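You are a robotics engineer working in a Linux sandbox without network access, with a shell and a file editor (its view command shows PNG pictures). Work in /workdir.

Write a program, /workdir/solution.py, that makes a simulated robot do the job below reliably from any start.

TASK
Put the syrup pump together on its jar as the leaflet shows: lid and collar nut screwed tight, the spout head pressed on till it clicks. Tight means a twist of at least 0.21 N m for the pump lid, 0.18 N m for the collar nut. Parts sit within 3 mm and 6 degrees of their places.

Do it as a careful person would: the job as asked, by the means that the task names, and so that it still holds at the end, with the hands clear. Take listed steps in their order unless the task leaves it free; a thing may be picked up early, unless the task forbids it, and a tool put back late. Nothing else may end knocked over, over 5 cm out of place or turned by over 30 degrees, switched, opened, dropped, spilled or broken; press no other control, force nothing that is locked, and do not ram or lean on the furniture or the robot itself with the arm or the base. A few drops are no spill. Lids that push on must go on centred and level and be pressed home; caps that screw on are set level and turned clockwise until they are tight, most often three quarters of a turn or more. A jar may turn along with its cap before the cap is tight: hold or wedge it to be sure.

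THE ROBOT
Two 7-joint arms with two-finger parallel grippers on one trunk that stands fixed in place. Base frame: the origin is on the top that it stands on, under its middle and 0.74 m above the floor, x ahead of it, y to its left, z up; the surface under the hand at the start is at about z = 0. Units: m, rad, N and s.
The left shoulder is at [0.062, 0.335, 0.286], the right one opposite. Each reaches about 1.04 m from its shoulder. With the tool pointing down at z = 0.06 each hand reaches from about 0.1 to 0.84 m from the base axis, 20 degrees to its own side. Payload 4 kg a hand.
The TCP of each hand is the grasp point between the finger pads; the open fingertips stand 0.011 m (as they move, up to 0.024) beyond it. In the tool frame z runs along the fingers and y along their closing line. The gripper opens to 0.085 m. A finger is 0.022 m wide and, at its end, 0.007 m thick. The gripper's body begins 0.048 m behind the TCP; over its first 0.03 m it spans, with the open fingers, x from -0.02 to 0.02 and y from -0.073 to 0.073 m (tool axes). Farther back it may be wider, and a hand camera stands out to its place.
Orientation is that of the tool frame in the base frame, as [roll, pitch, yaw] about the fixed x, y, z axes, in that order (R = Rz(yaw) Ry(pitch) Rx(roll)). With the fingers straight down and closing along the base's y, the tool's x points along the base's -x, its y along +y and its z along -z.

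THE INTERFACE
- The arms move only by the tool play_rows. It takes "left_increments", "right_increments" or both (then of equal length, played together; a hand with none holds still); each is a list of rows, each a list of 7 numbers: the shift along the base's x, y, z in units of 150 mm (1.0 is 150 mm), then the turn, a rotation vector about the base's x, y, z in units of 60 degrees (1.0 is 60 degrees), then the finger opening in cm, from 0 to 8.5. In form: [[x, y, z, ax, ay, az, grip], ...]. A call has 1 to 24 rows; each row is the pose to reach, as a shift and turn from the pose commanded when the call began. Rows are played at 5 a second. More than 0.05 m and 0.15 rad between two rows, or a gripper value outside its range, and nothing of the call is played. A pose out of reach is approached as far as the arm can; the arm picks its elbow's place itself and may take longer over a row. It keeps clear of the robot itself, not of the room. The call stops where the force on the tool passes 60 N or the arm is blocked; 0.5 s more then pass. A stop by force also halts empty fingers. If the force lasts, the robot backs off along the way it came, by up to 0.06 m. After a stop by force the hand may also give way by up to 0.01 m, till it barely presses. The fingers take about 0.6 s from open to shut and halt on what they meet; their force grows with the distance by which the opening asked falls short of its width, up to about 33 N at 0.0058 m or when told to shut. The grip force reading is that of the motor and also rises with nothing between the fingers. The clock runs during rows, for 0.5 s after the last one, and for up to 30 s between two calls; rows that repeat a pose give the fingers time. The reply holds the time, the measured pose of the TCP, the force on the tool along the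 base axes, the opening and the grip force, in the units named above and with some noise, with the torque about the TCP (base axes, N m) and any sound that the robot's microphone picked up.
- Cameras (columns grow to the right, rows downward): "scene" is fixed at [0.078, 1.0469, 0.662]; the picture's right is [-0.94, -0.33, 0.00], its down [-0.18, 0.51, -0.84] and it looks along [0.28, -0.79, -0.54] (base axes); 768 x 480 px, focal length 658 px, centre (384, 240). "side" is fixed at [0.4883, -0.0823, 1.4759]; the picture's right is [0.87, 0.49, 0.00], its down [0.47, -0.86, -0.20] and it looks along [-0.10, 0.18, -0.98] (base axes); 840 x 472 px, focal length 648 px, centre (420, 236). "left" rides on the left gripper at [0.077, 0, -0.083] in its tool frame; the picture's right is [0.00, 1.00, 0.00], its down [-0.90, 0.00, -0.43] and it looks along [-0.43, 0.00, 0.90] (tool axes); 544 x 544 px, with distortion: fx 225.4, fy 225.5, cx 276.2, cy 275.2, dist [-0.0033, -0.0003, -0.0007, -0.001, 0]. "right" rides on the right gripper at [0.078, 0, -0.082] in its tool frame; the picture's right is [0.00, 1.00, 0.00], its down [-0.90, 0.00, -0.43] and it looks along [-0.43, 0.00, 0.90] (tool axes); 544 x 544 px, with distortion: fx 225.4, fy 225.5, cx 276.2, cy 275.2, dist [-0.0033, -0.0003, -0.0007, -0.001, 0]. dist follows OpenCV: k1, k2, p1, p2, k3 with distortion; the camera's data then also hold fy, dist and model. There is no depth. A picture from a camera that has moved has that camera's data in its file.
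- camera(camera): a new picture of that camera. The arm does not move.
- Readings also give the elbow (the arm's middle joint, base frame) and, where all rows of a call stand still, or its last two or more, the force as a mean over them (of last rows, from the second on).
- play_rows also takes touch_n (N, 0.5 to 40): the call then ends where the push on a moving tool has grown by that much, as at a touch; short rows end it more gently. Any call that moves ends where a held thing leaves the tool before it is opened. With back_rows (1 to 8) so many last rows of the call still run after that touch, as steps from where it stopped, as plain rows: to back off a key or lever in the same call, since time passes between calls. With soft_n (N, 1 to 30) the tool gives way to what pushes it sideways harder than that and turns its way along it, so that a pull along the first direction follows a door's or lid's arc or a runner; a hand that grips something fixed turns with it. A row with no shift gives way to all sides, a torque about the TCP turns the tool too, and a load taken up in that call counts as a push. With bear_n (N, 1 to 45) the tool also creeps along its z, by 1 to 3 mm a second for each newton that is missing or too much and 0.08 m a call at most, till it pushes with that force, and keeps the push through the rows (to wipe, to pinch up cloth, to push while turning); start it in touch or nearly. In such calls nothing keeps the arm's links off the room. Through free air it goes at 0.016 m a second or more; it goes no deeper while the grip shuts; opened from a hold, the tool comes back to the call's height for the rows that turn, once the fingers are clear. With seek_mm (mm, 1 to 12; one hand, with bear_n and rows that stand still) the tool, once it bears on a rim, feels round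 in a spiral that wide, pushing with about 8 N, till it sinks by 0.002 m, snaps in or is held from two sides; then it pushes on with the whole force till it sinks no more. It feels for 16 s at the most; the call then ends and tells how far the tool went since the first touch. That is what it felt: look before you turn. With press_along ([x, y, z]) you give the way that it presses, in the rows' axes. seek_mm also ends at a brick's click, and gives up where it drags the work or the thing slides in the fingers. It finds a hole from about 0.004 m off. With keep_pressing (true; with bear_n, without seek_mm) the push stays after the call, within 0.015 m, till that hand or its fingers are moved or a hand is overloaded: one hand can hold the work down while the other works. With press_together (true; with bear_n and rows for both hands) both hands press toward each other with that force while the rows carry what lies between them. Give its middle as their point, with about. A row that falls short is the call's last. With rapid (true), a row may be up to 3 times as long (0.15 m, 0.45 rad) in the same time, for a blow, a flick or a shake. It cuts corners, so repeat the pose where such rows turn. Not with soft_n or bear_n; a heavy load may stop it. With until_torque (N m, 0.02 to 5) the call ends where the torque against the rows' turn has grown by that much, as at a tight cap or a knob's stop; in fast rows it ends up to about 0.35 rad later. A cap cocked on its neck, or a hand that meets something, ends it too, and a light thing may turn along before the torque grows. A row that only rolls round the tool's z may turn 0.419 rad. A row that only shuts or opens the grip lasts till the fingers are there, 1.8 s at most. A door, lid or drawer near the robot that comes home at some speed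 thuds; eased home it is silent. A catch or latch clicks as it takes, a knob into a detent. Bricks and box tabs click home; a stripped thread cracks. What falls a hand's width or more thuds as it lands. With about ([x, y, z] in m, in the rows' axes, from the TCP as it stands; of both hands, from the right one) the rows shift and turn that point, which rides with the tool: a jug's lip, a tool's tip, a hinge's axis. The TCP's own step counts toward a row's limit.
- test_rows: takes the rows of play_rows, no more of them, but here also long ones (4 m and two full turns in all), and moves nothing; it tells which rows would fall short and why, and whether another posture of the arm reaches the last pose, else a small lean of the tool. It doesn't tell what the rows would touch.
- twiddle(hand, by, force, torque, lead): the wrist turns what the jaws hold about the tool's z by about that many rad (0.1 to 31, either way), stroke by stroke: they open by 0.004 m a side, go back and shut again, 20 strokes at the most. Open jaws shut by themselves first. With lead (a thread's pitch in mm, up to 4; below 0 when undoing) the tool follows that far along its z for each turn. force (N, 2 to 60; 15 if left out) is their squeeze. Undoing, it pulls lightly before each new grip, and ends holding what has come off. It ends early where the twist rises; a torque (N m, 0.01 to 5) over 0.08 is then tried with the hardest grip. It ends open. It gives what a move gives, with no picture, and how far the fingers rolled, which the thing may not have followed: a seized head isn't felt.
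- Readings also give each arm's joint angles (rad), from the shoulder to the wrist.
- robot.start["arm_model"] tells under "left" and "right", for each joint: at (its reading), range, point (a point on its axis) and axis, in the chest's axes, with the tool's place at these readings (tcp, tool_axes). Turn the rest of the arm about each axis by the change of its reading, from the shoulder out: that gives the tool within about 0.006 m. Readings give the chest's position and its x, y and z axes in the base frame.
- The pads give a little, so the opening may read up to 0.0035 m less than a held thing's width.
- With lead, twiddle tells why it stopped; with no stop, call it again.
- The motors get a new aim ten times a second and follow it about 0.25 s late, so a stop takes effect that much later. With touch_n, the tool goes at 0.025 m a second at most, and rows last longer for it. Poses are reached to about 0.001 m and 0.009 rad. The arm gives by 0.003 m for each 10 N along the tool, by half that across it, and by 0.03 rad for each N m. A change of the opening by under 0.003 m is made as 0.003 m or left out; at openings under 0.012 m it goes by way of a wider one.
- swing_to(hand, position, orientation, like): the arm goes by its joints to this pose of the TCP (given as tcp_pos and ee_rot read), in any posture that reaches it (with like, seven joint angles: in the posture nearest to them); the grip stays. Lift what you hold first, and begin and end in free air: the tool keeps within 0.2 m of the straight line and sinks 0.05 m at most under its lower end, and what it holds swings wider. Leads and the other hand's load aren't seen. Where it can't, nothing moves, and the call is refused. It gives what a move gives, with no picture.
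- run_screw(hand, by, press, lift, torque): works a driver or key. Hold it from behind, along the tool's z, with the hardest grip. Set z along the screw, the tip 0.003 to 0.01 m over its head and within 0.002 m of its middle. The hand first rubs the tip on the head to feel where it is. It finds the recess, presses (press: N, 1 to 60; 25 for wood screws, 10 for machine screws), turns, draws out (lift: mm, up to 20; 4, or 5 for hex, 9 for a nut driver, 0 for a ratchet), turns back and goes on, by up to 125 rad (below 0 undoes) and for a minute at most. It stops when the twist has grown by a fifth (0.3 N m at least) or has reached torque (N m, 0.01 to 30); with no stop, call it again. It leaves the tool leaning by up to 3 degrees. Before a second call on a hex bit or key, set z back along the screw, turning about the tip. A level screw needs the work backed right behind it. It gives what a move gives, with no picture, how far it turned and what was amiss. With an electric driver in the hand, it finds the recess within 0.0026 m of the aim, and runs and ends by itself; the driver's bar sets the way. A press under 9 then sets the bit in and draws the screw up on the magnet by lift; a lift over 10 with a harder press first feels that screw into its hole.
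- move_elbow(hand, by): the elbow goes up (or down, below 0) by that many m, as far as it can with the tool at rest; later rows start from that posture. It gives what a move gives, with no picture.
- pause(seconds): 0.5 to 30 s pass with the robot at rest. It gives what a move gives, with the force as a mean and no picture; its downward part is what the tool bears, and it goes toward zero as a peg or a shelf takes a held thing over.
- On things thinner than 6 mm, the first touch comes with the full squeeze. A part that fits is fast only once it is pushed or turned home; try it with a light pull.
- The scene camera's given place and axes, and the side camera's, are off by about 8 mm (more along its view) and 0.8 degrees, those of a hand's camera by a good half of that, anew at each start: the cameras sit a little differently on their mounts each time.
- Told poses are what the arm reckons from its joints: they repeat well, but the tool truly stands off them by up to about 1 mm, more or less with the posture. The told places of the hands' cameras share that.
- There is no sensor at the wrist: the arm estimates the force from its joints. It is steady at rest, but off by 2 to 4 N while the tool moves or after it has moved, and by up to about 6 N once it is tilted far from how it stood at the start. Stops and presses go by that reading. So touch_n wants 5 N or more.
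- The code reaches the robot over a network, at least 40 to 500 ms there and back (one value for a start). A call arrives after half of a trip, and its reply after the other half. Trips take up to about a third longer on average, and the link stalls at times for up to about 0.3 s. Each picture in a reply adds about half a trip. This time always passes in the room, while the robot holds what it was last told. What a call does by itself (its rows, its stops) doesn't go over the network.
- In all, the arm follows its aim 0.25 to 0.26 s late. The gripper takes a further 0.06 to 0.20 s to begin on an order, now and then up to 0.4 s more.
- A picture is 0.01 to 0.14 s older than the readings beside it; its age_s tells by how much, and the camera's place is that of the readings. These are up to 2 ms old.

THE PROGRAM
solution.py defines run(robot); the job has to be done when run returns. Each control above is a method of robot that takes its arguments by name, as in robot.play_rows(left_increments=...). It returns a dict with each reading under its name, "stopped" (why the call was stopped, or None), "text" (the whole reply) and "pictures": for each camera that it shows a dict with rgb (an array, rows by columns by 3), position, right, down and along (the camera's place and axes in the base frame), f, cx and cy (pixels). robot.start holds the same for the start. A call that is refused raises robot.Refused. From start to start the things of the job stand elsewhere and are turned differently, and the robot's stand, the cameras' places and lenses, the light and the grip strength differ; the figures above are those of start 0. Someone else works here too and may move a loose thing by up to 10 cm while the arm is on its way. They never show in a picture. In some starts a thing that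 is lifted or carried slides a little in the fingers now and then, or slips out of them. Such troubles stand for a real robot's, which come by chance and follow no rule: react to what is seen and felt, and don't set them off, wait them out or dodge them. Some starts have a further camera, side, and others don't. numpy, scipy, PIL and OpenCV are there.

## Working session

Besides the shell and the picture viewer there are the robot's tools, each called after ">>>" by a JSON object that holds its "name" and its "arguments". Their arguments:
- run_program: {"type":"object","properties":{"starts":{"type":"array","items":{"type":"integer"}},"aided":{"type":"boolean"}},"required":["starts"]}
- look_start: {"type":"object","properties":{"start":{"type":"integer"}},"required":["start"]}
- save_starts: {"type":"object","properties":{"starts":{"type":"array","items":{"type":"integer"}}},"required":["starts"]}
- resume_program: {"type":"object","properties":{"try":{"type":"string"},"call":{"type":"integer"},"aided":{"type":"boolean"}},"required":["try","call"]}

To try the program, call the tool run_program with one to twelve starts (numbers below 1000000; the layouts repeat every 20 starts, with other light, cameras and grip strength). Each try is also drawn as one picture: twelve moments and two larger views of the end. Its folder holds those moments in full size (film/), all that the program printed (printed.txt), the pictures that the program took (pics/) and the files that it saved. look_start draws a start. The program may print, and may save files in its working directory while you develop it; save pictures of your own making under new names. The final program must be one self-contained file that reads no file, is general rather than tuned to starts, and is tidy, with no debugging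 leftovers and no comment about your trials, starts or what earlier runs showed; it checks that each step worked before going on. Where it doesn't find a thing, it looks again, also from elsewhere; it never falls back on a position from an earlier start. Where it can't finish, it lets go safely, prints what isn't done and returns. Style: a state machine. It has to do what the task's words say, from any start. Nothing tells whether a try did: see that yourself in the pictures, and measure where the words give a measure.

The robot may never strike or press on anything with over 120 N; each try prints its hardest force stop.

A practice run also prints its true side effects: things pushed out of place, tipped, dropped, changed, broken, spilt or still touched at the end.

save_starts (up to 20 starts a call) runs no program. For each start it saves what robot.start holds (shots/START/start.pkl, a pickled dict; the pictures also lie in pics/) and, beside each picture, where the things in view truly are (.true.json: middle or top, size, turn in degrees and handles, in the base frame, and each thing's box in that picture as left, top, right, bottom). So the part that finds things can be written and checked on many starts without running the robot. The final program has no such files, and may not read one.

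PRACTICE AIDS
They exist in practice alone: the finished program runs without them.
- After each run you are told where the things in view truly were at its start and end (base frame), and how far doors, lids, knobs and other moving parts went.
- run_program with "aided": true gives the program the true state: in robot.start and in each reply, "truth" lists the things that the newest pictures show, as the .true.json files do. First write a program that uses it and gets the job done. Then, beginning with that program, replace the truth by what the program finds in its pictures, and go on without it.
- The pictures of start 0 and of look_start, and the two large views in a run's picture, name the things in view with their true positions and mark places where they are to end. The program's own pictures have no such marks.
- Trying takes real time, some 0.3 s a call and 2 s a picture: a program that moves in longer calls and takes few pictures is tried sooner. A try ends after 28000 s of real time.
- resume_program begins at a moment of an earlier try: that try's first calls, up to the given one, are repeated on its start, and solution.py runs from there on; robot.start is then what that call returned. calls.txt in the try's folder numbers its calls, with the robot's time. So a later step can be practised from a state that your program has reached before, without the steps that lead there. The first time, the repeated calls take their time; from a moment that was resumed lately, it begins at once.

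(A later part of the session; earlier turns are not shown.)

```bash
cd /workdir && cat src/20_parts.py src/60_finding.py
```

```text
# ----------------------------------------------------------------------------
# The things of the job. A thing's frame has its origin in the middle of its foot, z up as it is built in.
# Dimensions in this table are in mm and degrees.
# ----------------------------------------------------------------------------

class Thing:
    """Something to find and keep clear of.

    Its first shape is its main body, which has the colour and is twice size wide.
    rests are the ways in which it can lie, as roll and pitch, the most upright first;
    leans are the pitches at which it may lean on something.
    clarity is the share of its edges and colour that a picture can show: polished steel shows little.
    """

    def __init__(self, name, colour, size, shapes, rests=((0, 0),), leans=(), solids=(), clarity=0.72):
        self.name, self.colour, self.size, self.shapes, self.clarity = name, colour, size / 1000, shapes, clarity
        self.rests = [turn(y=pitch * DEGREE) @ turn(x=roll * DEGREE) for roll, pitch in rests]
        self.leans = [turn(y=pitch * DEGREE) for pitch in leans]
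        self.solids = solids or [solid for shape in shapes for solid in shape.solids]
        self.hulls = [hull for shape in shapes for hull in shape.hulls]
        self.corners, self.cloud = np.vstack(self.hulls), np.vstack([shape.skin for shape in shapes])
        coloured = [shapes[0], *[shape for shape in shapes[1:] if isinstance(shape, Wire)]]
        self.skin = np.vstack([shape.skin for shape in coloured])
        self.body = np.vstack([hull for shape in coloured for hull in shape.hulls])
        self.round = all(isinstance(shape, (Lathe, Globe)) for shape in shapes)
        self.spins = self.round or len(shapes) == 1
        self.centre = shapes[0].skin.mean(axis=0) * (UP if self.spins else 1)
        self.height, self.reach = self.corners[:, 2].max(), length(self.corners - self.centre).max()

    def resting(self, attitude, spot):
        """The pose in which it rests in that attitude, with its centre over the spot."""
        return pose_of(spot - transform(attitude, self.centre) * (1, 1, 0) - UP * self.lowest(attitude)) @ attitude

    def levelled(self, pose):
        """The pose turned about its centre into the nearest of the ways in which it can lie."""
        up, ups = pose[2, :3], np.array([rest[2, :3] for rest in self.rests])
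        if self.spins:
            ups[:, :2] = np.outer(length(ups[:, :2]), unit(up[:2] + 1e-9))
        nearest_up = ups[np.argmax(ups @ up)]
        rotation = unit(np.cross(nearest_up, up)) * np.arccos(min(1, nearest_up @ up))
        return pose @ pose_of(self.centre) @ turn(*rotation) @ pose_of(-self.centre)

    def stays(self, pose):
        """Whether it keeps that attitude on the top when let go."""
        return length(gap(pose, self.levelled(pose))[1]) < 0.01

    def lowest(self, pose):
        return transform(pose, self.corners)[:, 2].min()


class Grip:
    """A place to pinch: so wide, at that height on the z of a frame in the part, and so far aside from it."""

    def __init__(self, width, height, aside=0, frame=np.eye(4)):
        self.width, self.aside, self.frame = width / 1000, aside / 1000, frame @ shift(z=height / 1000)


class Part(Thing):
    """A part of the pump.

    grips are the places to pinch it on its axis, the best first; odd_grips serve only to turn it over.
    From a lean of topple it still drops back onto its foot. The heights of its foot over the top are:
    release, the highest at which to let go; landing, where it comes to rest; seat, when it is home.
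    turns is how often it goes round on its thread from landing to seat, and askew how crooked it may sit there.
    """

    def __init__(self, *looks, grips, release, seat, landing=None, turns=0, odd_grips=(), topple=20, askew=4, **more):
        super().__init__(*looks, **more)
        self.grips, self.odd_grips = [Grip(*grip) for grip in grips], [Grip(*grip) for grip in odd_grips]
        self.release, self.seat, self.landing = release / 1000, seat / 1000, (landing or seat) / 1000
        self.thread, self.topple, self.askew = 2 * np.pi * turns, topple * DEGREE, askew * DEGREE

    def sits_true(self, place, height):
        """Whether a pose in the jar's frame is its place, with the foot at that height or a little under it."""
        wanted, ends = shift(z=np.clip(place[2, 3], height - 0.002, height)), np.outer((0, self.height), UP)
        return (length(transform(place, ends) - transform(wanted, ends)).min() < 0.003
                and lean_of(place) < self.askew and (self.spins or abs(yaw_of(place)) < 2 * DEGREE))


def spring_course():
    turns = np.linspace(0, 9, 217)
    return heading(2 * np.pi * turns) * 9.2 + UP * np.interp(turns, (0, 1, 8, 9), (1.1, 2.4, 42.6, 43.9))[:, None]


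def peg(x, radius, top, bore=0):
    return Lathe([(radius, 8), (radius, top), (bore, top), (bore, 8)], shift(x / 1000))


def on_sheet(x, up):
    """A point of the leaflet's sloping sheet, which faces -y."""
    return x, up * np.cos(60 * DEGREE) - 96, up * np.sin(60 * DEGREE) + 1


JAR = Thing("syrup jar", "grey", 54,
            [Lathe([(0, 0), (65, 0), (66, 12), (54, 18), (54, 115), (52.5, 115), (52.5, 8), (0, 8)])], clarity=0.62)
RACK = Thing("drain rack", "green", 35,
             [*[Panel([(-110, -35, z), (110, -35, z), (110, 35, z), (-110, 35, z)]) for z in (8, 0)],
              peg(85, 12, 54, 6), peg(25, 15, 20, 11.5), peg(-30, 7, 22), peg(-85, 9, 20, 5)])
RACK_SOCKET = shift(0.025, 0, 0.008)
LEAFLET = Thing("leaflet", "white", 100,
                [Panel([on_sheet(-210, 0), on_sheet(210, 0), on_sheet(210, 305), on_sheet(-210, 305)]),
                 Lines([(on_sheet(x, 9), on_sheet(x, 272)) for x in (-101.5, 0, 101.5)]
                       + [(on_sheet(-203, up), on_sheet(203, up)) for up in (96.5, 184.5, 272)])], clarity=0.5)
LEAFLET.solids.append(Box(np.eye(4), (-0.21, 0.045, 0), (0.21, 0.1, 0.24)))

LID = Part("pump lid", "grey", 58,
           [Lathe([(57, 0), (58, 13.3), (25.8, 13.3), (25.8, 27.3), (18.1, 27.3), (18.1, 43.3),
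                   (15.2, 43.3), (15.2, 11), (55, 11), (55, 0)])],
           rests=[(0, 0), (0, 143), (0, 180)], leans=(12, 30, 55, 80, 115), clarity=0.82,
           grips=[(51.6, 21), (36.2, 36)],
           odd_grips=[(2.5, height, aside) for height in (4, 0) for aside in (56.2, -56.2)],
           topple=60, release=112, landing=111, seat=105, turns=1.5, askew=1.3)
LID.solids[:1] = Cylinder(np.eye(4), 0.0575, 0, 0.011, bore=0.055), Cylinder(np.eye(4), 0.058, 0.011, 0.0133)
BARREL = Part("pump barrel", "white", 15,
              [Lathe([(5, 0), (5, 53.3), (14.1, 63.7), (14.1, 130.3), (18.1, 130.3), (18.1, 139),
                      (12.2, 139), (11, 136), (11, 68), (3, 68), (3, 0)])],
              rests=[(0, 86.6), (0, 180)], grips=[(28.2, 112), (28.2, 96), (28.2, 80)], release=72, seat=18)
BALL = Part("valve ball", "grey", 6, [Globe(7)], clarity=0.52, grips=[(14, 7)], release=163, seat=84)
SPRING = Part("pump spring", "grey", 10, [Wire(spring_course(), 0.9)], solids=[Cylinder(np.eye(4), 0.0101, 0, 0.045)],
              rests=[(0, 0), (0, 90)], leans=(55,), clarity=0.56,
              grips=[(20.2, 36), (20.2, 26)], release=146, seat=86)
PLUNGER = Part("pump plunger", "black", 9,
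               [Lathe([(0, 0), (10.3, 0), (10.3, 15.5), (0, 15.5)]),
                Lathe([(5, 15.5), (5, 89), (3.4, 92.3), (0, 92.3), (0, 15.5)])],
               rests=[(0, 0), (0, 94)], leans=(30, 65), clarity=0.37,
               grips=[(10, 78), (10, 60)], release=135, seat=131)
BUSH = Part("guide bush", "blue", 15,
            [Lathe([(9.4, 0), (10.3, 1.5), (10.3, 8.1), (16.9, 8.1), (16.9, 11.3), (8.9, 11.3), (8.9, 25),
                    (5.4, 25.3), (5.4, 1.5), (6.6, 0)])],
            rests=[(0, 0), (0, 51), (0, 120), (0, 180)],
            grips=[(17.8, 19), (33.8, 9.7), (20.6, 1.5)], release=151, seat=149)
NUT = Part("collar nut", "black", 25,
           [Lathe([(25.3, 0), (25.3, 27.3), (9.9, 27.3), (9.9, 23.4), (20.5, 23.4), (20.5, 0)])],
           rests=[(0, 0), (0, 90), (0, 180)], leans=(25,), grips=[(50.6, 22), (50.6, 12), (50.6, 25.5)],
           release=147, landing=145.2, seat=136.3, turns=3)
RING = Part("portion ring", "yellow", 12, [Lathe([(11.8, 0), (11.8, 16.2), (5.4, 16.2), (5.4, 1.5), (6.6, 0)])],
            rests=[(0, 0), (0, 90), (0, 180)], grips=[(23.6, 8)], release=200, seat=174)
SPOUT = Part("spout head", "red", 19,
             [Lathe([(16.5, 0), (18.9, 2.2), (18.9, 21.8), (16, 26.3), (0, 26.3), (0, 13), (5, 13), (5, 2), (7, 0)]),
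              Wire([(19, 0, 17.2), (71, 0, 16.8), (78.6, 0, 8)], 4.9)],
             rests=[(0, 0), (90, 10), (-90, 10), (180, 0)], grips=[(37.8, 15)],
             odd_grips=[(9.8, along, 0, shift(z=0.017) @ turn(y=np.pi / 2)) for along in (36, 48)],
             topple=30, release=221, landing=219, seat=210)

STEPS = [LID, BARREL, BALL, SPRING, PLUNGER, BUSH, NUT, RING, SPOUT]
DRIVEN, IN_BORE = (LID, NUT, SPOUT), (BALL, SPRING)
THINGS = [JAR, LEAFLET, LID, RACK, NUT, BARREL, SPOUT, BUSH, RING, PLUNGER, SPRING, BALL]


class World:
    """Where things are thought to be. stacked holds the parts on the jar, each with its pose on it."""

    FAR = 0.14

    def __init__(self, arms):
        self.poses, self.stacked = {}, {}
        self.posts = [Cylinder(pose_of(arm.base), 0.05, 0, 0.30) for arm in arms] + [
            Cylinder(np.eye(4), 0.055, 0, 0.1), Box(np.eye(4), (-0.1, -0.04, 0.07), (0.085, 0.04, 0.115)),
            Cylinder(shift(z=0.1) @ turn(y=-15 * DEGREE), 0.03, 0, 1.0)]
        self.top = None
        self.walls = [(np.array([1, 0, 0]), 0.6), (np.array([0, -1, 0]), 0.45)]

    def put(self, thing, pose):
        self.poses[thing] = pose
        if thing is JAR:
            self.poses.update({part: pose @ place for part, place in self.stacked.items()})

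    def take(self, thing):
        self.poses.pop(thing, None)
        self.stacked.pop(thing, None)

    def stack(self, part, place):
        self.stacked[part] = place
        self.put(JAR, self.poses[JAR])

    def next_part(self):
        """The first part that is not on the jar, or None."""
        return next((part for part in STEPS if part not in self.stacked), None)

    def pump(self):
        """The jar with the turned parts that show on it, as one thing."""
        shapes = [Lathe(shape.outline, place) for part, place in self.stacked.items()
                  for shape in part.shapes if isinstance(shape, Lathe)]
        return Thing(JAR.name, JAR.colour, 1000 * JAR.size, JAR.shapes + shapes, clarity=JAR.clarity)

    def others(self, thing):
        """The things that may stand in front of it, with their poses."""
        own = [thing, *self.stacked] if thing is JAR else [thing]
        return [(other, pose) for other, pose in self.poses.items() if other not in own]

    def place_wall(self):
        """The room's wall runs along that long edge of the top which the leaflet stands nearer to."""
        across = np.eye(3)[np.argmin(self.top[1] - self.top[0])]
        normal = across * np.sign((self.poses[LEAFLET][:2, 3] - self.top.mean(axis=0)) @ across[:2])
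        self.walls = [(normal, (self.top @ normal[:2]).max() - 0.01)]

    def from_edge(self, point):
        """How far a point is inside the edge of the top."""
        return min(*(point[:2] - self.top[0]), *(self.top[1] - point[:2]))

    def has_room_for(self, thing, pose):
        """Whether the thing can be there: on the top, and for a part not inside anything else."""
        if self.from_edge(transform(pose, thing.cloud).mean(axis=0)) < 0:
            return False
        inside = [solid.distance(transform(inverse(place) @ pose, thing.cloud)) < -0.003
                  for other, place in self.others(thing) for solid in other.solids]
        return thing not in STEPS or np.mean(np.any(inside, axis=0)) < 0.08

    def distance(self, points, skip=(), top=True):
        """How far each point is from the nearest thing, up to FAR."""
        flat = points.reshape(-1, 3)
        room = np.min([*[post.distance(flat) for post in self.posts],
                       *[limit - flat @ normal for normal, limit in self.walls]], axis=0)
        room = np.minimum(room, np.minimum(flat[:, 2], self.FAR) if top else self.FAR)
        for thing, pose in self.poses.items():
            near = np.flatnonzero(length(flat - transform(pose, thing.centre)) < thing.reach + np.maximum(room, 0))
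            if thing not in skip and len(near):
                local = transform(inverse(pose), flat[near])
                room[near] = np.min([room[near], *[solid.distance(local) for solid in thing.solids]], axis=0)
        return room.reshape(points.shape[:-1])


# ----------------------------------------------------------------------------
# Finding things: where their colour shows in all views, which pose explains the edges there
# ----------------------------------------------------------------------------

CELL = 0.003
TOP_SIZE = np.array([1.25, 0.88])
LEVEL = np.eye(3)[:2]
HUNCH, LIKELY, SURE = 0.4, 0.6, 0.88


def top_grid(corners, cell):
    """Points on the top between two corners."""
    x, y = np.meshgrid(*[np.arange(low, high, cell) for low, high in np.transpose(corners)], indexing="ij")
    return np.stack([x, y, np.zeros_like(x)], axis=-1)


def wood_shade(views):
    """The usual shade of the top in these views."""
    spots = top_grid([(0.03, -0.36), (0.63, 0.42)], 0.018).reshape(-1, 3)
    samples = np.vstack([look_up(view.shades(), view.project(spots[view.sees(spots)])) for view in views])
    return np.median(samples[samples[:, 0] < np.percentile(samples[:, 0], 30) + 0.12], axis=0)


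def top_corners(views):
    """Two opposite corners of the top: where a rectangle of its size, either way round, covers the most wood."""
    grid = top_grid([(-0.4, -1.1), (1.4, 1.1)], 0.005)
    spots = grid.reshape(-1, 3)
    seen = np.array([view.sees(spots) / length(spots - view.eye) ** 2 for view in views])
    wood = np.array([look_up(view.tint("wood"), view.project(spots)) for view in views])
    vote = (seen * (wood - 0.4)).sum(axis=0).reshape(grid.shape[:2])
    options = []
    for size in (TOP_SIZE, TOP_SIZE[::-1]):
        cover = ndimage.uniform_filter(vote, np.rint(size / 0.005).astype(int), mode="constant")
        middle = grid[np.unravel_index(np.argmax(cover), cover.shape)][:2]
        options.append((cover.max(), np.array([middle - size / 2, middle + size / 2])))
    return max(options, key=score_of)[1]


def likeness(thing, pose, views, screens=(), step=0.0, count=0):
    """How well edges and colour bear the thing out (about 1 where it is), and its pose, at the best level shift."""
    offsets = (np.array(list(np.ndindex(2 * count + 1, 2 * count + 1))) - count) * step @ LEVEL
    centre, total, weight = transform(pose, thing.centre), np.zeros(len(offsets)), 200 if thing is LEAFLET else 10
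    for view in views:
        points, pixels, normals = view.edges(thing.shapes, pose, screens)
        skin = transform(pose, thing.skin)
        skin = view.project(skin[view.sees(skin, screens)])
        if len(points) < 6:
            continue
        moves = (view.project(centre + offsets) - view.project(centre))[:, None]
        blur = 2.0 ** np.clip(np.rint(np.log2(0.4 * step * view.focal[0] / length(centre - view.eye) + 0.5)), -0.5, 3)
        twice = np.column_stack([normals[:, 0] ** 2 - normals[:, 1] ** 2, 2 * normals[:, 0] * normals[:, 1]])
        sparse = slice(None, None, 1 + len(points) // 150)
        score = np.sum(look_up(view.grain(blur), pixels[sparse] + moves) * twice[sparse], axis=2).mean(axis=1)
        if len(skin):
            rim = cv2.convexHull(view.project(transform(pose, thing.body)).astype(np.float32))[:, 0]
            rim = np.vstack([rim + share * (np.roll(rim, 1, axis=0) - rim) for share in (0, 0.33, 0.67)])
            halo = rim + 0.1 * (rim - rim.mean(axis=0)) + 2 * unit(rim - rim.mean(axis=0))
            inside, outside = (look_up(view.tint(thing.colour), spots + moves).mean(axis=1) for spots in (skin, halo))
            score = (score + inside - 0.7 * outside) / 2
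        total += len(points) * score
        weight += len(points)
    return total.max() / weight / thing.clarity, pose_of(offsets[np.argmax(total)]) @ pose


def likely_spots(thing, views, world):
    """The places, best first, where a patch of the thing's colour and size shows from all sides."""
    grid = top_grid(world.top + [[0.015], [-0.015]], CELL)
    if RACK in world.poses and thing not in (JAR, LEAFLET):
        grid[(np.abs(transform(inverse(world.poses[RACK]), grid))[..., :2] < (0.11, 0.035)).all(axis=2), 2] = 0.008
    covers = [(other, pose) for other, pose in world.others(thing) if other is not RACK]
    if LID in world.stacked and thing is not JAR:
        grid[length(grid[..., :2] - world.poses[LID][:2, 3]) < LID.size, 2] = world.poses[LID][2, 3] + 0.0133
    level = grid + UP * {JAR.name: 0.11, LEAFLET.name: 0.06}.get(thing.name, min(thing.height / 2, 0.014))
    shown, seen = np.zeros(grid.shape[:2]), np.zeros(grid.shape[:2])
    for view in views:
        pixels = view.project(level).astype(np.float32)
        open_ = view.block(view.free.copy(), [transform(pose, hull) for other, pose in covers for hull in other.hulls])
        in_sight = np.isinf(np.where(grid[..., 2] > 0.05, look_up(view.free, pixels), look_up(open_, pixels)))
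        weight = in_sight / length(level - view.eye) ** 2
        shown += weight * cv2.remap(view.tint(thing.colour), pixels, None, cv2.INTER_LINEAR)
        seen += weight
    share = shown / (seen + 2)
    near, wide = (ndimage.uniform_filter(share, 1 + 2 * int(factor * thing.size / CELL), mode="nearest")
                  for factor in (0.7, 2.2))
    merit = near - 0.8 * wide
    if LEAFLET in world.poses and thing is not LEAFLET:
        merit[(np.abs(transform(inverse(world.poses[LEAFLET]), grid))[..., :2] < (0.21, 0.096)).all(axis=2)] = 0
    while merit.max() > 0.04:
        peak = np.unravel_index(np.argmax(merit), merit.shape)
        labels = ndimage.label((merit > 0.5 * merit[peak]) & (length(grid - grid[peak]) < 5 * thing.size))[0]
        patch = labels == labels[peak]
        yield np.r_[grid[patch].mean(axis=0)[:2], grid[peak][2]]
        merit[ndimage.distance_transform_edt(~patch) * CELL < 0.7 * thing.size] = 0


def nearest(views, point, screens=()):
    """The five views nearest to the point; those that show it come first."""
    return sorted(views, key=lambda view: length(view.eye - point) + (not view.sees(point[None], screens)[0]))[:5]


def settle(thing, pose, views, screens, sway):
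    """Fit a thing that may be off by about sway: as it would rest and, unless it stands flat, also free to lean.

    Gives the score, which is about 1 where the thing is, and the pose.
    """
    levelled, reach, finds = thing.levelled(pose), int(np.clip(sway / 0.004, 3, 10)), []
    floor = thing.lowest(pose) * (thing.lowest(pose) > 0.004)
    for loose in (False, True) if abs(pose[2, 2]) < 0.999 else (False,):
        guess = pose if loose else shift(z=floor - thing.lowest(levelled)) @ levelled
        rise, lean = (0.003, 0.08) if loose else (0.0003, 0.0003)
        ways = freedom([*sway * LEVEL, rise * UP], [*lean * LEVEL, 0.15 * UP])
        found, match = fit(thing.shapes, guess, views, ways, None, screens, (reach, reach, 3, 2, 2))
        doubt = loose * (0.04 + 18 * max(0, -thing.lowest(found)))
        finds.append((0.7 * (likeness(thing, found, views, screens)[0] + match) - doubt, found))
    return max(finds, key=score_of)


def examine(thing, spot, views, screens):
    """The scores and poses of the ways in which the thing may lie near a spot, where most of it is in sight."""
    views = nearest(views, spot + UP * min(thing.height / 2, 0.1), screens)
    step, trials = max(0.0015, thing.size / 5), []
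    for rest in thing.rests + thing.leans:
        spread = np.sqrt(np.mean(length(transform(rest, thing.cloud - thing.centre)[:, :2]) ** 2))
        count = 1 if thing.round and abs(rest[2, 2]) > 0.999 else int(np.clip(np.pi * spread / step, 8, 40))
        attitudes = [turn(z=2 * np.pi * i / count) @ rest for i in range(count)]
        sweep = [likeness(thing, thing.resting(attitude, spot), views[:3], (), step, 6) for attitude in attitudes]
        trials += sorted(sweep, key=score_of, reverse=True)[:3]
    best = max(trials, key=score_of)[0]
    finds = [settle(thing, pose, views, screens, 3 * step) for score, pose in trials if score > 0.7 * best]
    return [(score, pose) for score, pose in finds
            if max(view.sees(transform(pose, thing.cloud), screens).mean() for view in views) > 0.45 * (thing in STEPS)]


def windings(thing):
    """The turns about its own axis in which to try a thing.

    Which way the spring's coils begin is not kept, and the spout head may have rolled a little in the fingers.
    """
    return {SPRING: np.arange(4) * np.pi / 2, SPOUT: (0, 0.07, -0.07, 0.14, -0.14)}.get(thing, (0,))


def refind(thing, pose, views, screens, span=0.008):
    """The score and pose of a thing that should be within about span of the given pose."""
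    views = nearest(views, transform(pose, thing.centre))
    guesses = [likeness(thing, pose @ turn(z=angle), views, screens, span / 8, 8)[1] for angle in windings(thing)]
    score, found = max((settle(thing, guess, views, screens, span / 2) for guess in [pose, *guesses]), key=score_of)
    return score, found @ turn(z=yaw_of(inverse(found) @ pose) if thing is SPRING else 0)


def fit_held(part, view, inside):
    """Where the part sits in the tool's frame: as expected, unless the view shows that it slid or tipped."""
    x, y, z = view.tool[:3, :3].T
    expected, pivot = view.tool @ inside, transform(view.tool, (0, 0, 0.012))

    def attempt(drop, tip, looseness):
        ways = freedom([0.0007 * x, 0.0003 * y, 0.0007 * z, 0.003 * looseness * UP],
                       [0.003 * x, 0.04 * looseness * y, 0.003 * z, 0.03 * expected[:3, 2]])
        guess = pose_of(pivot - UP * drop) @ turn(*tip * y) @ pose_of(-pivot) @ expected
        pose, match = fit(part.shapes, guess, [view], ways, pivot, (), (5, 4, 3, 2, 2))
        rise, tipped = (transform(pose @ inverse(expected), pivot) - pivot)[2], lean_of(inverse(expected) @ pose)
        doubt = 0.07 * (looseness == 1) + max(50 * rise, -5 * rise) + min(0.2, 2.2 * tipped)
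        return match + 0.5 * likeness(part, pose, [view])[0] - doubt, pose

    slid = [attempt(drop, tip, 1) for drop in (0, 0.003, 0.006, 0.009, 0.013, 0.017)
            for tip in (0, 0.12, -0.12, 0.3, -0.3, 0.5, -0.5)]
    return inverse(view.tool) @ max([attempt(0, 0, 0.15), *slid], key=score_of)[1]


def bore_contrast(view, jar):
    """How much lighter the middle of the barrel's floor is than its rim, seen straight down the bore.

    The floor is dark; the ball lights up its middle, and the spring then its rim too.
    """
    offsets = 0.0007 * (np.array(list(np.ndindex(5, 5))) - 2) @ LEVEL
    rings = [transform(jar, offsets[:, None] + circle(*ring, 24)[0]) for ring in ((0.0053, 0.091), (0.0092, 0.088))]
    middle, rim = np.median(look_up(view.shades()[..., 2], view.project(np.array(rings))), axis=2)
    return (middle - rim)[np.argmin(rim)]


def label_bearing(views, jar):
    """The direction that the jar's dark label faces, or None as long as no end of it has been seen well."""
    out, votes = heading(np.arange(360) * DEGREE), np.zeros(360)
    for view in views:
        facing, light = np.sum(unit((view.eye - jar[:3, 3] - out * JAR.size)[:, :2]) * out[:, :2], axis=1), []
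        for height in (0.027, 0.040, 0.079, 0.092):
            points = jar[:3, 3] + out * JAR.size + UP * height
            pixels = view.project(points)[None].astype(np.float32)
            seen = view.sees(points, [(LID, jar @ shift(z=LID.seat))]) & (facing > 0.3)
            light.append(np.where(seen, cv2.remap(view.shades()[..., 2], pixels, None, cv2.INTER_LINEAR)[0], np.nan))
        darker = np.fmax(*np.clip([light[0] - light[1], light[3] - light[2]], 0, 0.7))
        votes += np.nan_to_num(darker / 0.35 - 1) * facing
    cover = ndimage.uniform_filter1d(votes, 103, mode="wrap") * 103
    best = np.argmax(cover)
    distinct = cover[best] - max(cover[best - 8], cover[(best + 8) % 360])
    return best * DEGREE if cover[best] > 8 and distinct > 3 else None
```

```bash
cd /workdir && cat src/65_eyes.py
```

```text
class Eyes:
    """Takes views with the hand cameras and keeps the world up to date with them.

    misses are finds that were not borne out, and hunches the spots where something missing may have shown.
    """

    def __init__(self, rig, world):
        self.rig, self.world = rig, world
        self.first = rig.robot.start["pictures"]
        self.told = {arm: inverse(arm.pose) @ camera_pose(self.first[arm.name]) for arm in rig.arms}
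        self.mounts, self.woods = {}, {}
        self.misses, self.hunches = [], []

    def shoot(self, arm):
        """A picture, with the tool's pose and the bodies that cover the robot in it."""
        picture = self.rig.picture(arm)
        tool = camera_pose(picture) @ inverse(self.told[arm])
        covers = [transform(tool, hull) for hull in gripper_hulls(arm.opening)]
        covers += [post.hull() for post in self.world.posts]
        for each in self.rig.arms:
            centres, radii = each.outline(each.joints[None])
            spheres = list(zip(centres[0], radii))
            covers += [centre + 0.85 * radius * SPHERE for centre, radius in spheres[:9 if each is arm else None]]
        return picture, tool, covers

    def develop(self, arm, shots):
        """Views from shots; the first ones of a camera also show where it sits and how it renders the wood."""
        if arm not in self.mounts:
            self.mounts[arm] = find_mount([self.first[arm.name]] + [shot[0] for shot in shots], self.told[arm])[0]
        views = []
        for picture, tool, covers in shots:
            view = View(picture, tool @ self.mounts[arm])
            view.block(view.free, covers)
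            views.append(view)
        if arm not in self.woods:
            self.woods[arm] = wood_shade(views)
        for view, (_, tool, _) in zip(views, shots):
            view.wood, view.tool = self.woods[arm], tool
        return views

    def look(self, arm):
        return self.develop(arm, [self.shoot(arm)])[0]

    def sights(self, arm, tools, thing, held=()):
        """For each tool pose, how many points on the thing's edges the camera would see; of the jar, only its top."""
        view = View(self.first[arm.name], self.mounts[arm])
        view.block(view.free, gripper_hulls(arm.order or arm.opening))
        model, pose = self.model(thing), self.world.poses[thing]

        def sight(tool):
            screens = [(other, inverse(tool) @ place) for other, place in self.world.others(thing)]
            points = view.edges(model.shapes, inverse(tool) @ pose, [*screens, *held])[0]
            return np.sum(transform(tool, points)[:, 2] > LID.seat - 0.005) if thing is JAR else len(points)
        return np.array([sight(tool) for tool in tools])

    def model(self, thing):
        return self.world.pump() if thing is JAR else thing

    def refind(self, thing, views):
        pose = self.world.poses[thing]
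        return refind(self.model(thing), shift(z=-pose[2, 3] * (thing is JAR)) @ pose, views, self.world.others(thing))

    def is_there(self, thing, pose, views):
        """Whether the thing shows at that pose in the latest view that has much of it in sight."""
        model, screens = self.model(thing), self.world.others(thing)
        counts = [len(view.edges(model.shapes, pose, screens)[0]) for view in views]
        latest = [view for view, count in zip(views, counts) if count >= 0.4 * max(counts)][-1:]
        match = fit(model.shapes, pose, latest, freedom(0.0003 * np.eye(3)), None, screens, (2,))[1]
        if thing is JAR:
            return match > 0.24
        return match > (0.3 if thing is LID else 0.42) or likeness(model, pose, latest, screens)[0] > 0.8 * LIKELY

    def lies_otherwise(self, part, views):
        """Whether a close look shows a loose part in another attitude than was thought; if so, that is noted."""
        pose = self.world.poses[part]
        spot = np.r_[transform(pose, part.centre)[:2], max(0, part.lowest(pose))]
        finds = [self.discount(part, find) for find in examine(part, spot, views, self.world.others(part))]
        score, other = max(finds, key=score_of, default=(0, pose))
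        turned = length(gap(pose, other)[1]) if part is SPOUT else lean_of(inverse(pose) @ other)
        alike = part is BALL or turned < 0.25 or part is SPRING and turned > np.pi - 0.25
        if alike or score < max(LIKELY, self.discount(part, self.refind(part, views))[0] + 0.03):
            return False
        self.world.put(part, other)
        return True

    def find_on_pump(self, part, height, views):
        """The score of a part on the pump and its pose in the jar's frame: at the expected height, or higher."""
        jar, screens = self.world.poses[JAR], self.world.others(part)

        def tints(pose):
            skin = transform(pose, part.skin)
            shown = [look_up(view.tint(part.colour), view.project(skin[view.sees(skin, screens)])) for view in views]
            return np.concatenate([[0], *shown])

        spins = [jar @ shift(z=height) @ turn(z=spin * DEGREE) for spin in range(0, 360 if part is SPOUT else 1, 3)]
        merits = ndimage.gaussian_filter1d([np.sum(tints(pose) - 0.5) for pose in spins], 1, mode="wrap")
        guess = spins[np.argmax(merits)]
        ways = freedom([*0.0007 * LEVEL, 0.002 * UP], [*0.03 * LEVEL, 0.06 * UP])
        finds = []
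        for rise in (0, 0.004, 0.008, 0.013, 0.02, 0.03, 0.045, 0.06):
            pose, match = fit(part.shapes, guess @ shift(z=rise), views, ways, None, screens, (4, 4, 3, 2, 2))
            vivid = 0.7 * (tints(pose).mean() - 0.45) if part.colour in ("blue", "yellow", "red") else 0
            finds.append((1.6 * match + vivid - 0.15 * (rise > 0), inverse(jar) @ pose))
        return max(finds, key=score_of)

    def discount(self, thing, find, unusual=0.0):
        """A find counts for less each time that it was not borne out, and by unusual if the thing is overturned.

        So does a part that leans on nothing, or lies at the top's edge, where the background may pass for it.
        """
        score, pose = find
        missed = sum(other is thing and length(place[:3, 3] - pose[:3, 3]) < 0.015 and place[:3, 2] @ pose[:3, 2] > 0.5
                     for other, place in self.misses)
        score -= 0.12 * missed + unusual * (abs(pose - thing.rests[0])[2, 2] > 0.25)
        if thing in STEPS:
            cloud, leans = transform(pose, thing.cloud), length(gap(pose, thing.levelled(pose))[1]) > 0.15
            score -= 0.2 * (leans and self.world.distance(cloud, [thing], top=False).min() > 0.01)
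            score -= 0.1 * (self.world.from_edge(cloud.mean(axis=0)) < 0.03)
        return score, pose

    def finds(self, thing, views):
        """Lists of scores and poses, one for each place where the thing may be; the likeliest places come first."""
        world, screens = self.world, self.world.others(thing)
        if thing in world.poses:
            yield [self.refind(thing, views)]
        if thing is PLUNGER and RACK in world.poses:
            score, pose = refind(thing, world.poses[RACK] @ RACK_SOCKET, views, screens, 0.002)
            yield [(1.3 * score, pose)]
        if JAR in world.poses and thing is world.next_part() and thing not in IN_BORE:
            jar = world.poses[JAR]
            score, place = self.find_on_pump(thing, thing.landing, nearest(views, jar[:3, 3] + UP * thing.landing))
            yield [(score, jar @ place)]
        spots = list(islice(likely_spots(thing, views, world), 5))
        if thing is LEAFLET:
            spots[2:2] = [spot + 0.12 * heading(angle) for spot in spots[:2] for angle in np.arange(4) * np.pi / 2]
        for spot in spots:
            finds = examine(self.model(thing), spot, views, screens)
            if thing is LEAFLET:
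                best = sorted(finds, key=score_of)[-1:]
                finds = [refind(thing, pose, views, screens, 0.09) for score, pose in best if score > LIKELY / 2]
            yield [(score, pose) for score, pose in finds if world.has_room_for(thing, pose)]

    def update(self, views, keep=False):
        """Search for what is not known; unless told to keep it, see that the rest is still in its place."""
        world, self.hunches = self.world, []
        if world.top is None:
            world.top = top_corners(views)
        for thing in THINGS:
            if thing in world.stacked or keep and thing in world.poses:
                continue
            best = []
            for finds in filter(None, self.finds(thing, views)):
                best.append(max((self.discount(thing, find, 0.06) for find in finds), key=score_of))
                if best[-1][0] > SURE and thing is not LEAFLET:
                    break
            best.sort(key=score_of, reverse=True)
            if best and best[0][0] > LIKELY:
                world.put(thing, best[0][1])
            elif thing not in (RACK, LEAFLET):
                world.take(thing)
                self.hunches += [transform(pose, thing.centre) for score, pose in best[:3] if score > HUNCH]
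        if LEAFLET in world.poses:
            world.place_wall()
```

```bash
cd /workdir && cat src/80_job.py
```

```text
# ----------------------------------------------------------------------------
# The job: each state is a method that does one step, checks it and returns the next state
# ----------------------------------------------------------------------------

SURVEY_STATIONS = [(0.36, 0.22), (0.33, 0.20), (0.38, 0.24), (0.30, 0.20)]
SURVEY_HEIGHT = 0.36
MAX_SETBACKS, MAX_PLANS, MAX_SEARCHES, MAX_FAILED_CHECKS = 8, 20, 4, 5
LIGHT_TWIST, FIRM_TWIST = dict(bear_n=10, until_torque=0.42), dict(bear_n=16, until_torque=0.62)
BALL_CONTRAST = 0.53
TROUBLES = Setback, ValueError, LookupError  # a fit or a plan that cannot be worked out counts as a setback too


class Job:
    """plan is the move in hand, and inside the pose of the held part in the tool's frame."""

    def __init__(self, robot):
        self.rig = Rig(robot)
        self.world = World(self.rig.arms)
        self.planner = Planner(self.rig, self.world)
        self.chooser = Chooser(self.planner)
        self.eyes = Eyes(self.rig, self.world)
        self.done, self.driven, self.counts, self.turned = [], set(), Counter(), Counter()
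        self.plan, self.inside, self.label_read = None, None, False

    def run(self):
        state = self.survey
        while state:
            try:
                state = state()
            except TROUBLES as setback:
                print(f"{state.__name__}: {setback}")
                state = self.recover if self.count("setbacks") <= MAX_SETBACKS else self.finish

    @property
    def part(self):
        """The part whose turn it is."""
        return STEPS[min(len(self.done), len(STEPS) - 1)]

    def count(self, what):
        """Count one more of something for the present step, and give the sum."""
        self.counts[what, self.part] += 1
        return self.counts[what, self.part]

    # ---- Looking round

    def survey(self):
        """Look at the whole top with both hands, each turned four ways."""
        views, first = [], self.world.top is None
        for arm in reversed(self.rig.arms):
            side, shots = np.sign(arm.base[1]), []
            unwind = -np.sign(arm.joints[6] * arm.axes[6, 2])
            arm.order = FULL_OPENING
            for quarter, (x, y) in enumerate(SURVEY_STATIONS):
                station = pointing_down((x, side * y, SURVEY_HEIGHT), unwind * quarter * np.pi / 2)
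                try:
                    self.planner.try_in_turn([(arm, station)], tidy=not first)
                except NoWay:
                    continue
                shots.append(self.eyes.shoot(arm))
            views += self.eyes.develop(arm, shots or [self.eyes.shoot(arm)])
        self.eyes.update(views)
        self.label_read = False
        if first and any(thing not in self.world.poses for thing in THINGS):
            return self.search
        loose = self.part in self.world.poses and self.part not in self.world.stacked
        return self.check if loose and self.on_axis(self.world.poses[self.part]) else self.choose

    def search(self):
        """Look for what is missing from closer by: where something like it showed, and then all over the top."""
        round_ = self.count("searches")
        if round_ > MAX_SEARCHES:
            return self.finish
        inset = np.array([(0.14 + 0.06 * round_, 0.06 + 0.06 * round_), (-0.1, -0.05)])
        grid, yaws = top_grid(self.world.top + inset, 0.27).reshape(-1, 3), SPINS[::3]
        for spots, heights in ((self.eyes.hunches, (0.12, 0.2, 0.28)), (grid, (0.31, 0.37))):
            views = []
            for spot in spots:
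                poses = np.array([pointing_down(spot + UP * height, yaw) for height in heights for yaw in yaws])
                costs = np.add.outer(15 * np.array(heights), np.cos(yaws - 2.4 * (round_ + len(views)))).ravel()
                with suppress(NoWay):
                    views.append(self.eyes.look(self.planner.visit(self.rig.arms, poses, costs)))
            if views:
                self.eyes.update(views, keep=True)
            if all(thing in self.world.poses for thing in THINGS):
                break
        return self.choose

    def read_label(self):
        """The spout is to point a quarter turn from the jar's label: look for that from all round, then squarely."""
        views = []
        for arm in self.rig.arms:
            arm.order = FULL_OPENING
        sightings = (self.sight_label(bearing * np.pi / 4, views) for bearing in (0, 4, 2, 6, 1, 5, 3, 7))
        facing = next((sighting for sighting in sightings if sighting is not None), None)
        if facing is None:
            print("the jar's label could not be seen, so the spout may point another way than in the leaflet")
        else:
            squarely = self.sight_label(facing, views)
            yaw = (facing if squarely is None else squarely) + np.pi / 2
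            self.world.put(JAR, pose_of(self.world.poses[JAR][:3, 3]) @ turn(z=yaw))
        self.label_read = True
        return self.choose

    def sight_label(self, bearing, views):
        """Add a view of the jar's wall from about that bearing; gives the way that the label faces, or None."""
        choices = [(bearing + aside, distance, height) for aside in (0, 0.3, -0.3)
                   for distance, height in ((0.17, 0.245), (0.12, 0.25), (0.23, 0.28))]
        poses = np.array([pointing_down(self.world.poses[JAR][:3, 3] + heading(angle) * distance + UP * height,
                                        angle + np.pi) for angle, distance, height in choices])
        costs = [abs(angle - bearing) + 5 * height for angle, _, height in choices]
        try:
            views.append(self.eyes.look(self.planner.visit(self.rig.arms, poses, costs)))
        except NoWay:
            return None
        self.confirm(JAR, views[-1:])
        return label_bearing(views, self.world.poses[JAR])

    def confirm(self, thing, views):
        """Refit a thing that should be in view, and give how far that moved it."""
        before = self.world.poses[thing]
        pose = self.eyes.refind(thing, views)[1]
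        if not self.eyes.is_there(thing, pose, views):
            self.eyes.misses.append((thing, before))
            raise Setback(f"the {thing.name} is not where it was")
        self.world.put(thing, pose)
        return length(transform(pose, thing.corners) - transform(before, thing.corners)).max()

    # ---- Taking a part

    def choose(self):
        """Decide what to take next, with which hand and by which hold."""
        part = self.part
        if len(self.done) == len(STEPS) or self.count("plans") > MAX_PLANS:
            return self.finish
        if JAR not in self.world.poses or part not in self.world.poses:
            return self.search
        if part is SPOUT and not self.label_read:
            return self.read_label
        if part in self.world.stacked and (part in self.driven or part not in DRIVEN):
            return self.check
        plan = self.chooser.to_drive(part) if part in self.world.stacked else self.chooser.to_build(part)
        if plan is None:
            self.eyes.misses.append((part, self.world.poses[part]))
            raise Setback(f"no hand can take the {part.name} as it lies")
        self.plan = plan
        return self.approach

    @property
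    def grasp(self):
        """The tool pose of the planned hold."""
        return self.world.poses[self.plan.part] @ self.plan.hold.pose

    def approach(self):
        """Bring the hand over the part, and go on only if two looks agree on where it is."""
        _, part, arm, hold, target, _ = self.plan
        thing, grasp = JAR if part in self.world.stacked else part, self.grasp
        later = [] if target is None else [shift(z=rise) @ target @ hold.pose for rise in (0, 0.12)]
        arm.order = hold.width + PLAY
        hovers = [grasp @ shift(x, y, -0.07) for x, y in ((-0.035, 0), (-0.02, 0.03), (-0.02, -0.03), (0, 0))]
        hovers = [hover for hover in hovers
                  if self.planner.hand_clearance(between(grasp @ BACK_OFF, hover, 3), arm.order).min() > 0.012]
        hovers = [*[hovers[i] for i in np.argsort(-self.eyes.sights(arm, hovers, thing))[:2]], grasp @ BACK_OFF]
        try:
            self.planner.park(self.rig.other(arm), [grasp, *later])
            self.planner.try_in_turn([(arm, hover) for hover in hovers], then=[grasp @ BACK_OFF, grasp])
        except NoWay:
            self.chooser.shunned.append((arm, grasp))
            return self.choose
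        views = [self.eyes.look(arm)]
        if thing is part and self.eyes.lies_otherwise(part, views) or self.confirm(thing, views) > 0.005:
            return self.choose
        self.rig.insist(self.rig.glide(arm, self.grasp @ BACK_OFF, self.grasp @ shift(z=-0.035)))
        views.append(self.eyes.look(arm))
        if self.confirm(thing, views) > 0.0025 or self.planner.hand_clearance(self.grasp[None], arm.order)[0] < -0.001:
            return self.choose
        return self.grip

    def grip(self):
        """Feel the way in, shut the fingers and check the width."""
        _, part, arm, hold, target, _ = self.plan
        self.rig.insist(self.rig.glide(arm, self.grasp @ shift(z=-0.03)))
        self.rig.glide(arm, self.grasp, step=0.005, touch_n=10)
        arrived = length(gap(arm.pose, self.grasp)[0]) < 0.003
        if arrived:
            self.rig.set_fingers(arm, 0)
        if not (arrived and self.holding(0.0023)):
            self.chooser.shunned.append((arm, self.grasp))
            self.eyes.misses.append((part, self.world.poses[part]))
            self.let_go()
            raise Setback(f"the fingers did not get hold of the {part.name}")
        if target is None:
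            return self.press if part is SPOUT else self.screw
        self.world.take(part)
        self.take_up(inverse(hold.pose))
        return self.lift

    def holding(self, excess=0.004):
        return -0.005 < self.plan.arm.opening - self.plan.hold.width < excess

    def take_up(self, inside):
        """Note where the held part sits in the tool's frame."""
        points = transform(inside, self.plan.part.cloud[::2])
        self.inside, self.plan.arm.load = inside, np.column_stack([points, np.full(len(points), 0.003)])

    def look_at_load(self):
        """Take a view, and see that the part is still in the fingers and how it sits there."""
        view = self.eyes.look(self.plan.arm)
        if not self.holding():
            raise Setback(f"the {self.plan.part.name} slipped out of the fingers")
        if self.plan.part not in IN_BORE:
            self.take_up(fit_held(self.plan.part, view, self.inside))
        view.block(view.free, [transform(view.tool @ self.inside, hull) for hull in self.plan.part.hulls])
        return view

    def lift(self):
        """Lift the part clear of where it lay."""
        arm = self.plan.arm
        rise = max(0.02, self.over_pump() - self.foot_height()) if self.on_axis(arm.pose @ self.inside) else 0.02
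        self.rig.insist(self.rig.glide(arm, shift(z=rise) @ arm.aim))
        return self.align if self.plan.final else self.set_down

    def on_axis(self, pose, within=0.015):
        return JAR in self.world.poses and length((pose - self.world.poses[JAR])[:2, 3]) < within

    def over_pump(self):
        return self.world.pump().height + 0.019

    def set_down(self):
        """Put the part down in the open."""
        _, part, arm, _, target, _ = self.plan
        down = target @ inverse(self.inside)
        self.planner.park(self.rig.other(arm), [down])
        self.planner.travel(arm, shift(z=0.03) @ down, then=[down, down @ BACK_OFF])
        self.look_at_load()
        self.rig.insist(self.rig.glide(arm, shift(z=0.02) @ target @ inverse(self.inside)))
        self.lower(shift(z=-0.003) @ target @ inverse(self.inside))
        self.world.put(part, target)
        self.let_go()
        if part.stays(target):
            return self.choose
        away = between(arm.aim, arm.aim @ shift(z=-0.09), 9)
        blocked = self.planner.hand_clearance(away, arm.order, skip=[part]) < 0.005
        self.rig.play(arm, away[:max(1, np.argmax(np.r_[blocked, True]))])
        return self.survey

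    # ---- Building it in

    def tool_for(self, height):
        """The tool pose that holds the part upright on the pump's axis, with its foot at that height."""
        jar, part = self.world.poses[JAR], self.plan.part
        spin = 0.0 if part is SPOUT else yaw_of(self.plan.target @ self.plan.hold.pose @ self.inside) - yaw_of(jar)
        return jar @ shift(z=height) @ turn(z=spin) @ inverse(self.inside)

    def align(self):
        """Measure the pump and the held part with the same camera, and bring the part over its place."""
        _, part, arm, _, _, _ = self.plan
        if self.count("plans") > MAX_PLANS:
            return self.finish
        over, low = self.tool_for(self.over_pump()), self.tool_for(part.release)
        self.planner.park(self.rig.other(arm), [over, low])
        beside = [between(over, moved(over, out * distance + UP * 0.015), 4)
                  for out in heading(SPINS[::3]) for distance in (0.05, 0.11, 0.18)]
        stands = np.array([over, *[way[-1] for way in beside
                                   if self.planner.hand_clearance(way, arm.opening, arm.load).min() > 0.006]])
        costs = (length((stands - arm.aim)[:, :2, 3]) + 2 * length((stands - over)[:, :2, 3])
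                 + 0.005 * np.maximum(0, 140 - self.eyes.sights(arm, stands, JAR, [(part, self.inside)])))
        stands = [*stands[np.argsort(costs)[:3]], over]
        self.planner.try_in_turn([(arm, stand) for stand in stands], then=[over, low, low @ BACK_OFF])
        views = [self.look_at_load()]
        if self.confirm(JAR, views) > 0.008:
            return self.align
        if not self.on_axis(arm.pose @ self.inside, 0.04):
            self.rig.insist(self.rig.glide(arm, self.tool_for(self.over_pump())))
            views.append(self.look_at_load())
            if self.confirm(JAR, views) > 0.005:
                return self.align
        self.rig.insist(self.rig.glide(arm, self.tool_for(self.over_pump() - 0.011)))
        return self.insert

    def lower(self, goal):
        """Feel the way down to the goal, as far as the fingers stay clear."""
        arm = self.plan.arm
        path = between(arm.aim, goal, 80)
        blocked = self.planner.hand_clearance(path, arm.opening + 0.004) < 0.0005
        self.rig.glide(arm, path[max(0, np.argmax(np.r_[blocked, True]) - 1)], step=0.004, touch_n=8)
        if not self.holding():
            raise Setback(f"the {self.plan.part.name} slipped out of the fingers")

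    def foot_height(self):
        return (self.plan.arm.pose @ self.inside)[2, 3]

    def insert(self):
        """Lower the part into its place; if it stands too high, feel round for the way in, or measure again."""
        _, part, arm, _, _, _ = self.plan
        highest = part.release + 0.001
        self.lower(self.tool_for(part.landing - 0.003))
        if self.foot_height() > highest:
            self.lower(self.tool_for(part.landing - 0.003))
        if self.foot_height() > highest:
            reply = self.rig.stay(arm, 3, bear_n=8, seek_mm=4, press_along=[0, 0, -1])
            highest += 0.003 * ("two sides" in (reply["stopped"] or ""))
            self.lower(shift(z=part.landing - 0.003 - self.foot_height()) @ arm.aim)
        if self.foot_height() <= highest:
            self.world.stack(part, shift(z=part.landing))
            self.inside, arm.load = None, NO_LOAD
            return self.press if part is SPOUT else self.release
        print(f"insert: the {part.name} stands {1000 * (self.foot_height() - part.landing):.0f} mm high")
        self.rig.insist(self.rig.glide(arm, shift(z=self.over_pump() - self.foot_height()) @ arm.aim))
        if self.count("jams") % 2 == 0:
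            raise Setback(f"the {part.name} does not go into its place")
        return self.align

    def press(self):
        """Turn the spout head true if it is not, and press it on, harder and harder, till it clicks."""
        arm, jar, askew = self.plan.arm, self.world.poses[JAR], yaw_of(self.world.stacked[SPOUT])
        if abs(askew) > DEGREE:
            self.rig.glide(arm, jar @ turn(z=-askew) @ inverse(jar) @ arm.aim, until_torque=0.42)
        for force in (15, 25, 35, 45, 45):
            if "snap" in self.rig.stay(arm, 6, bear_n=force, press_along=[0, 0, -1])["text"]:
                break
        self.driven.add(SPOUT)
        return self.release

    def release(self):
        self.let_go()
        return self.check

    def let_go(self):
        """Open the fingers and draw the hand back along them."""
        arm = self.plan.arm
        self.rig.glide(arm, arm.pose)
        self.rig.set_fingers(arm, self.plan.hold.width + PLAY)
        self.inside, arm.load = None, NO_LOAD
        self.rig.glide(arm, arm.aim @ BACK_OFF)

    def screw(self):
        """Turn the part clockwise, stroke by stroke, till it stops and a firmer twist from a fresh grip stops too."""
        _, part, arm, _, _, _ = self.plan
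        stops, free, limit = 0, part.thread - 0.7, max(part.thread, self.turned[part]) + np.pi
        while stops < 2:
            if self.turned[part] > limit or self.count("strokes") > 80:
                raise Setback(f"the {part.name} does not get tight")
            if self.free_roll(1) + self.free_roll(-1) < 0.5:
                self.chooser.shunned.append((arm, arm.pose))
                raise Setback(f"the {arm.name} arm has no room to turn the {part.name}")
            careful = stops or self.turned[part] > free - 0.1
            angle = min(self.free_roll(1), 0.5 if careful else free - self.turned[part])
            effort = FIRM_TWIST if stops else LIGHT_TWIST
            stopped = angle > 0.05 and self.twist(angle, 0.022 if careful else ROW_TURN, effort)
            stops = stops + 1 if stopped else 0
            if stops == 1 or stops == 0 and self.free_roll(1) < 0.3:
                wanted = part.thread + 0.7 - self.turned[part] - self.free_roll(1)
                self.regrip(min(self.free_roll(-1), max(0.7, wanted)))
        self.driven.add(part)
        return self.release

    def free_roll(self, sense):
        """How far the hand can roll about its own axis, clockwise (1) or back (-1)."""
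        arm, planner = self.plan.arm, self.planner
        path = np.array([arm.aim @ turn(z=sense * ROW_TURN * row) for row in range(1, ROWS_PER_CALL + 1)])
        joints = planner.follow(arm, arm.joints[None], path[None])[0][0]
        room_now = planner.arm_clearance(arm, arm.joints[None])[0]
        good = ((arm.slack(joints) > min(0.2, arm.slack(arm.joints) - 0.02))
                & (planner.arm_clearance(arm, joints) > min(0.03, room_now - 0.003))
                & (planner.hand_clearance(path, self.plan.hold.width + PLAY, skip=[JAR, *self.world.stacked]) > 0.008))
        return ROW_TURN * np.argmin(np.r_[good, False])

    def twist(self, angle, step, effort):
        """One stroke, pressing down so that the jar stays; tells whether the torque stopped it.

        The hand circles the pump's axis as it turns, which tells where that is.
        """
        arm, jar = self.plan.arm, self.world.poses[JAR]
        start, rows = arm.pose, int(np.ceil(angle / step - 1e-6))
        _, reply = self.rig.play(arm, [arm.aim @ turn(z=angle * row / rows) for row in range(1, rows + 1)], **effort)
        self.world.put(JAR, moved(jar, ((start + arm.pose) / 2 - jar)[:3, 3] * (1, 1, 0)))
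        self.turned[self.plan.part] += wrap(yaw_of(start) - yaw_of(arm.pose) - 2) + 2
        return "torque" in (reply["stopped"] or "")

    def regrip(self, back):
        """Open, roll back round the pump's axis and grip again."""
        _, part, arm, hold, _, _ = self.plan
        self.rig.glide(arm, arm.pose)
        self.rig.set_fingers(arm, hold.width + PLAY)
        foot = np.interp(self.turned[part], (0, part.thread), (part.landing, part.seat))
        start = self.world.poses[JAR] @ shift(z=foot) @ hold.pose
        start = start @ turn(z=wrap(yaw_of(start) - yaw_of(arm.aim)))
        self.rig.insist(self.rig.glide(arm, start, start @ turn(z=-back / 2), start @ turn(z=-back)))
        self.rig.set_fingers(arm, 0)
        if not self.holding():
            raise Setback(f"the fingers did not shut on the {part.name}")

    def check(self):
        """See that the part sits where it should; if it does not, it is to be driven home or put in anew."""
        part, views = self.part, []
        height = part.seat if part in self.driven else part.landing
        self.world.stack(part, shift(z=height))
        if part in IN_BORE:
            return self.check_bore
        for attempt in range(3):
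            at_hand = attempt == 0 and self.plan and self.on_axis(self.plan.arm.pose, 0.09)
            views.append(self.eyes.look(self.plan.arm) if at_hand else self.look_at_pump(2.1 * attempt))
            if part is SPOUT and attempt == 0:
                views.append(self.look_at_pump(0, down_the_axis=True))
            self.confirm(JAR, views)
            score, place = self.eyes.find_on_pump(part, height, views)
            if score > LIKELY and part.sits_true(place, height):
                if part in self.driven or part not in DRIVEN:
                    self.done.append(part)
                return self.choose
        print(f"check: the {part.name} is not in its place")
        if self.count("failed checks") > MAX_FAILED_CHECKS:
            return self.finish
        if score > LIKELY and (part in self.driven or self.turned[part]):
            self.driven.discard(part)
            self.world.stack(part, shift(z=place[2, 3]) @ turn(z=yaw_of(place)))
            return self.choose
        self.driven.discard(part)
        self.world.take(part)
        if score < LIKELY:
            return self.survey
        self.world.put(part, self.world.poses[JAR] @ place)
        return self.choose

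    def check_bore(self):
        """Look straight down the barrel to see that the ball, or the spring round it, lies on its floor."""
        part = self.part
        for attempt in range(2):
            view = self.look_at_pump(np.pi * attempt, down_the_axis=True)
            self.confirm(JAR, [view])
            if (bore_contrast(view, self.world.poses[JAR]) > BALL_CONTRAST) == (part is BALL):
                self.done.append(part)
                return self.choose
        print(f"check: the {part.name} is not in the barrel")
        self.world.take(part)
        return self.survey

    def look_at_pump(self, bearing, down_the_axis=False):
        """A view from above the pump, with the hand or the camera over it; a bearing over 0 turns the hand."""
        arms = [self.plan.arm] if self.plan else self.rig.arms
        top = self.world.poses[JAR] @ shift(z=self.world.pump().height + 0.05)
        aside = shift(*-self.eyes.mounts[arms[0]][:2, 3], 0.02) if down_the_axis else np.eye(4)
        poses = np.array([top @ turn(z=spin) @ POINT_DOWN @ aside for spin in SPINS[::2]])
        return self.eyes.look(self.planner.visit(arms, poses, np.cos(SPINS[::2] - bearing) * (bearing > 0)))

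    # ---- When things go wrong

    def recover(self):
        """Set down what is still held, draw the hand back and take a fresh look."""
        held = self.inside is not None and self.holding()
        if held and self.count("set-downs") < 4:
            plan = self.chooser.to_set_down(self.plan, self.inside)
            if plan:
                self.plan = plan
                self.set_down()
        fell_in = self.inside is not None and self.plan.part in IN_BORE and self.on_axis(self.plan.arm.pose, 0.04)
        self.empty_hand()
        return self.check if fell_in else self.survey

    def empty_hand(self):
        """Let go, but of a carried part only once it is as low as it will go."""
        if self.inside is not None and self.holding():
            self.lower(shift(z=-0.5) @ self.plan.arm.aim)
        if self.plan and self.plan.arm.order == 0:
            self.let_go()

    def finish(self):
        """Take the hands clear and say what, if anything, is not done."""
        for step in (self.empty_hand, *[partial(self.planner.park, arm) for arm in self.rig.arms]):
            try:
                step()
            except TROUBLES as setback:
                print(f"finish: {setback}")
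        missing = [part.name for part in STEPS if part not in self.done]
        print("not done: " + ", ".join(missing) if missing else "the pump is put together")
        return None


def run(robot):
    Job(robot).run()
```

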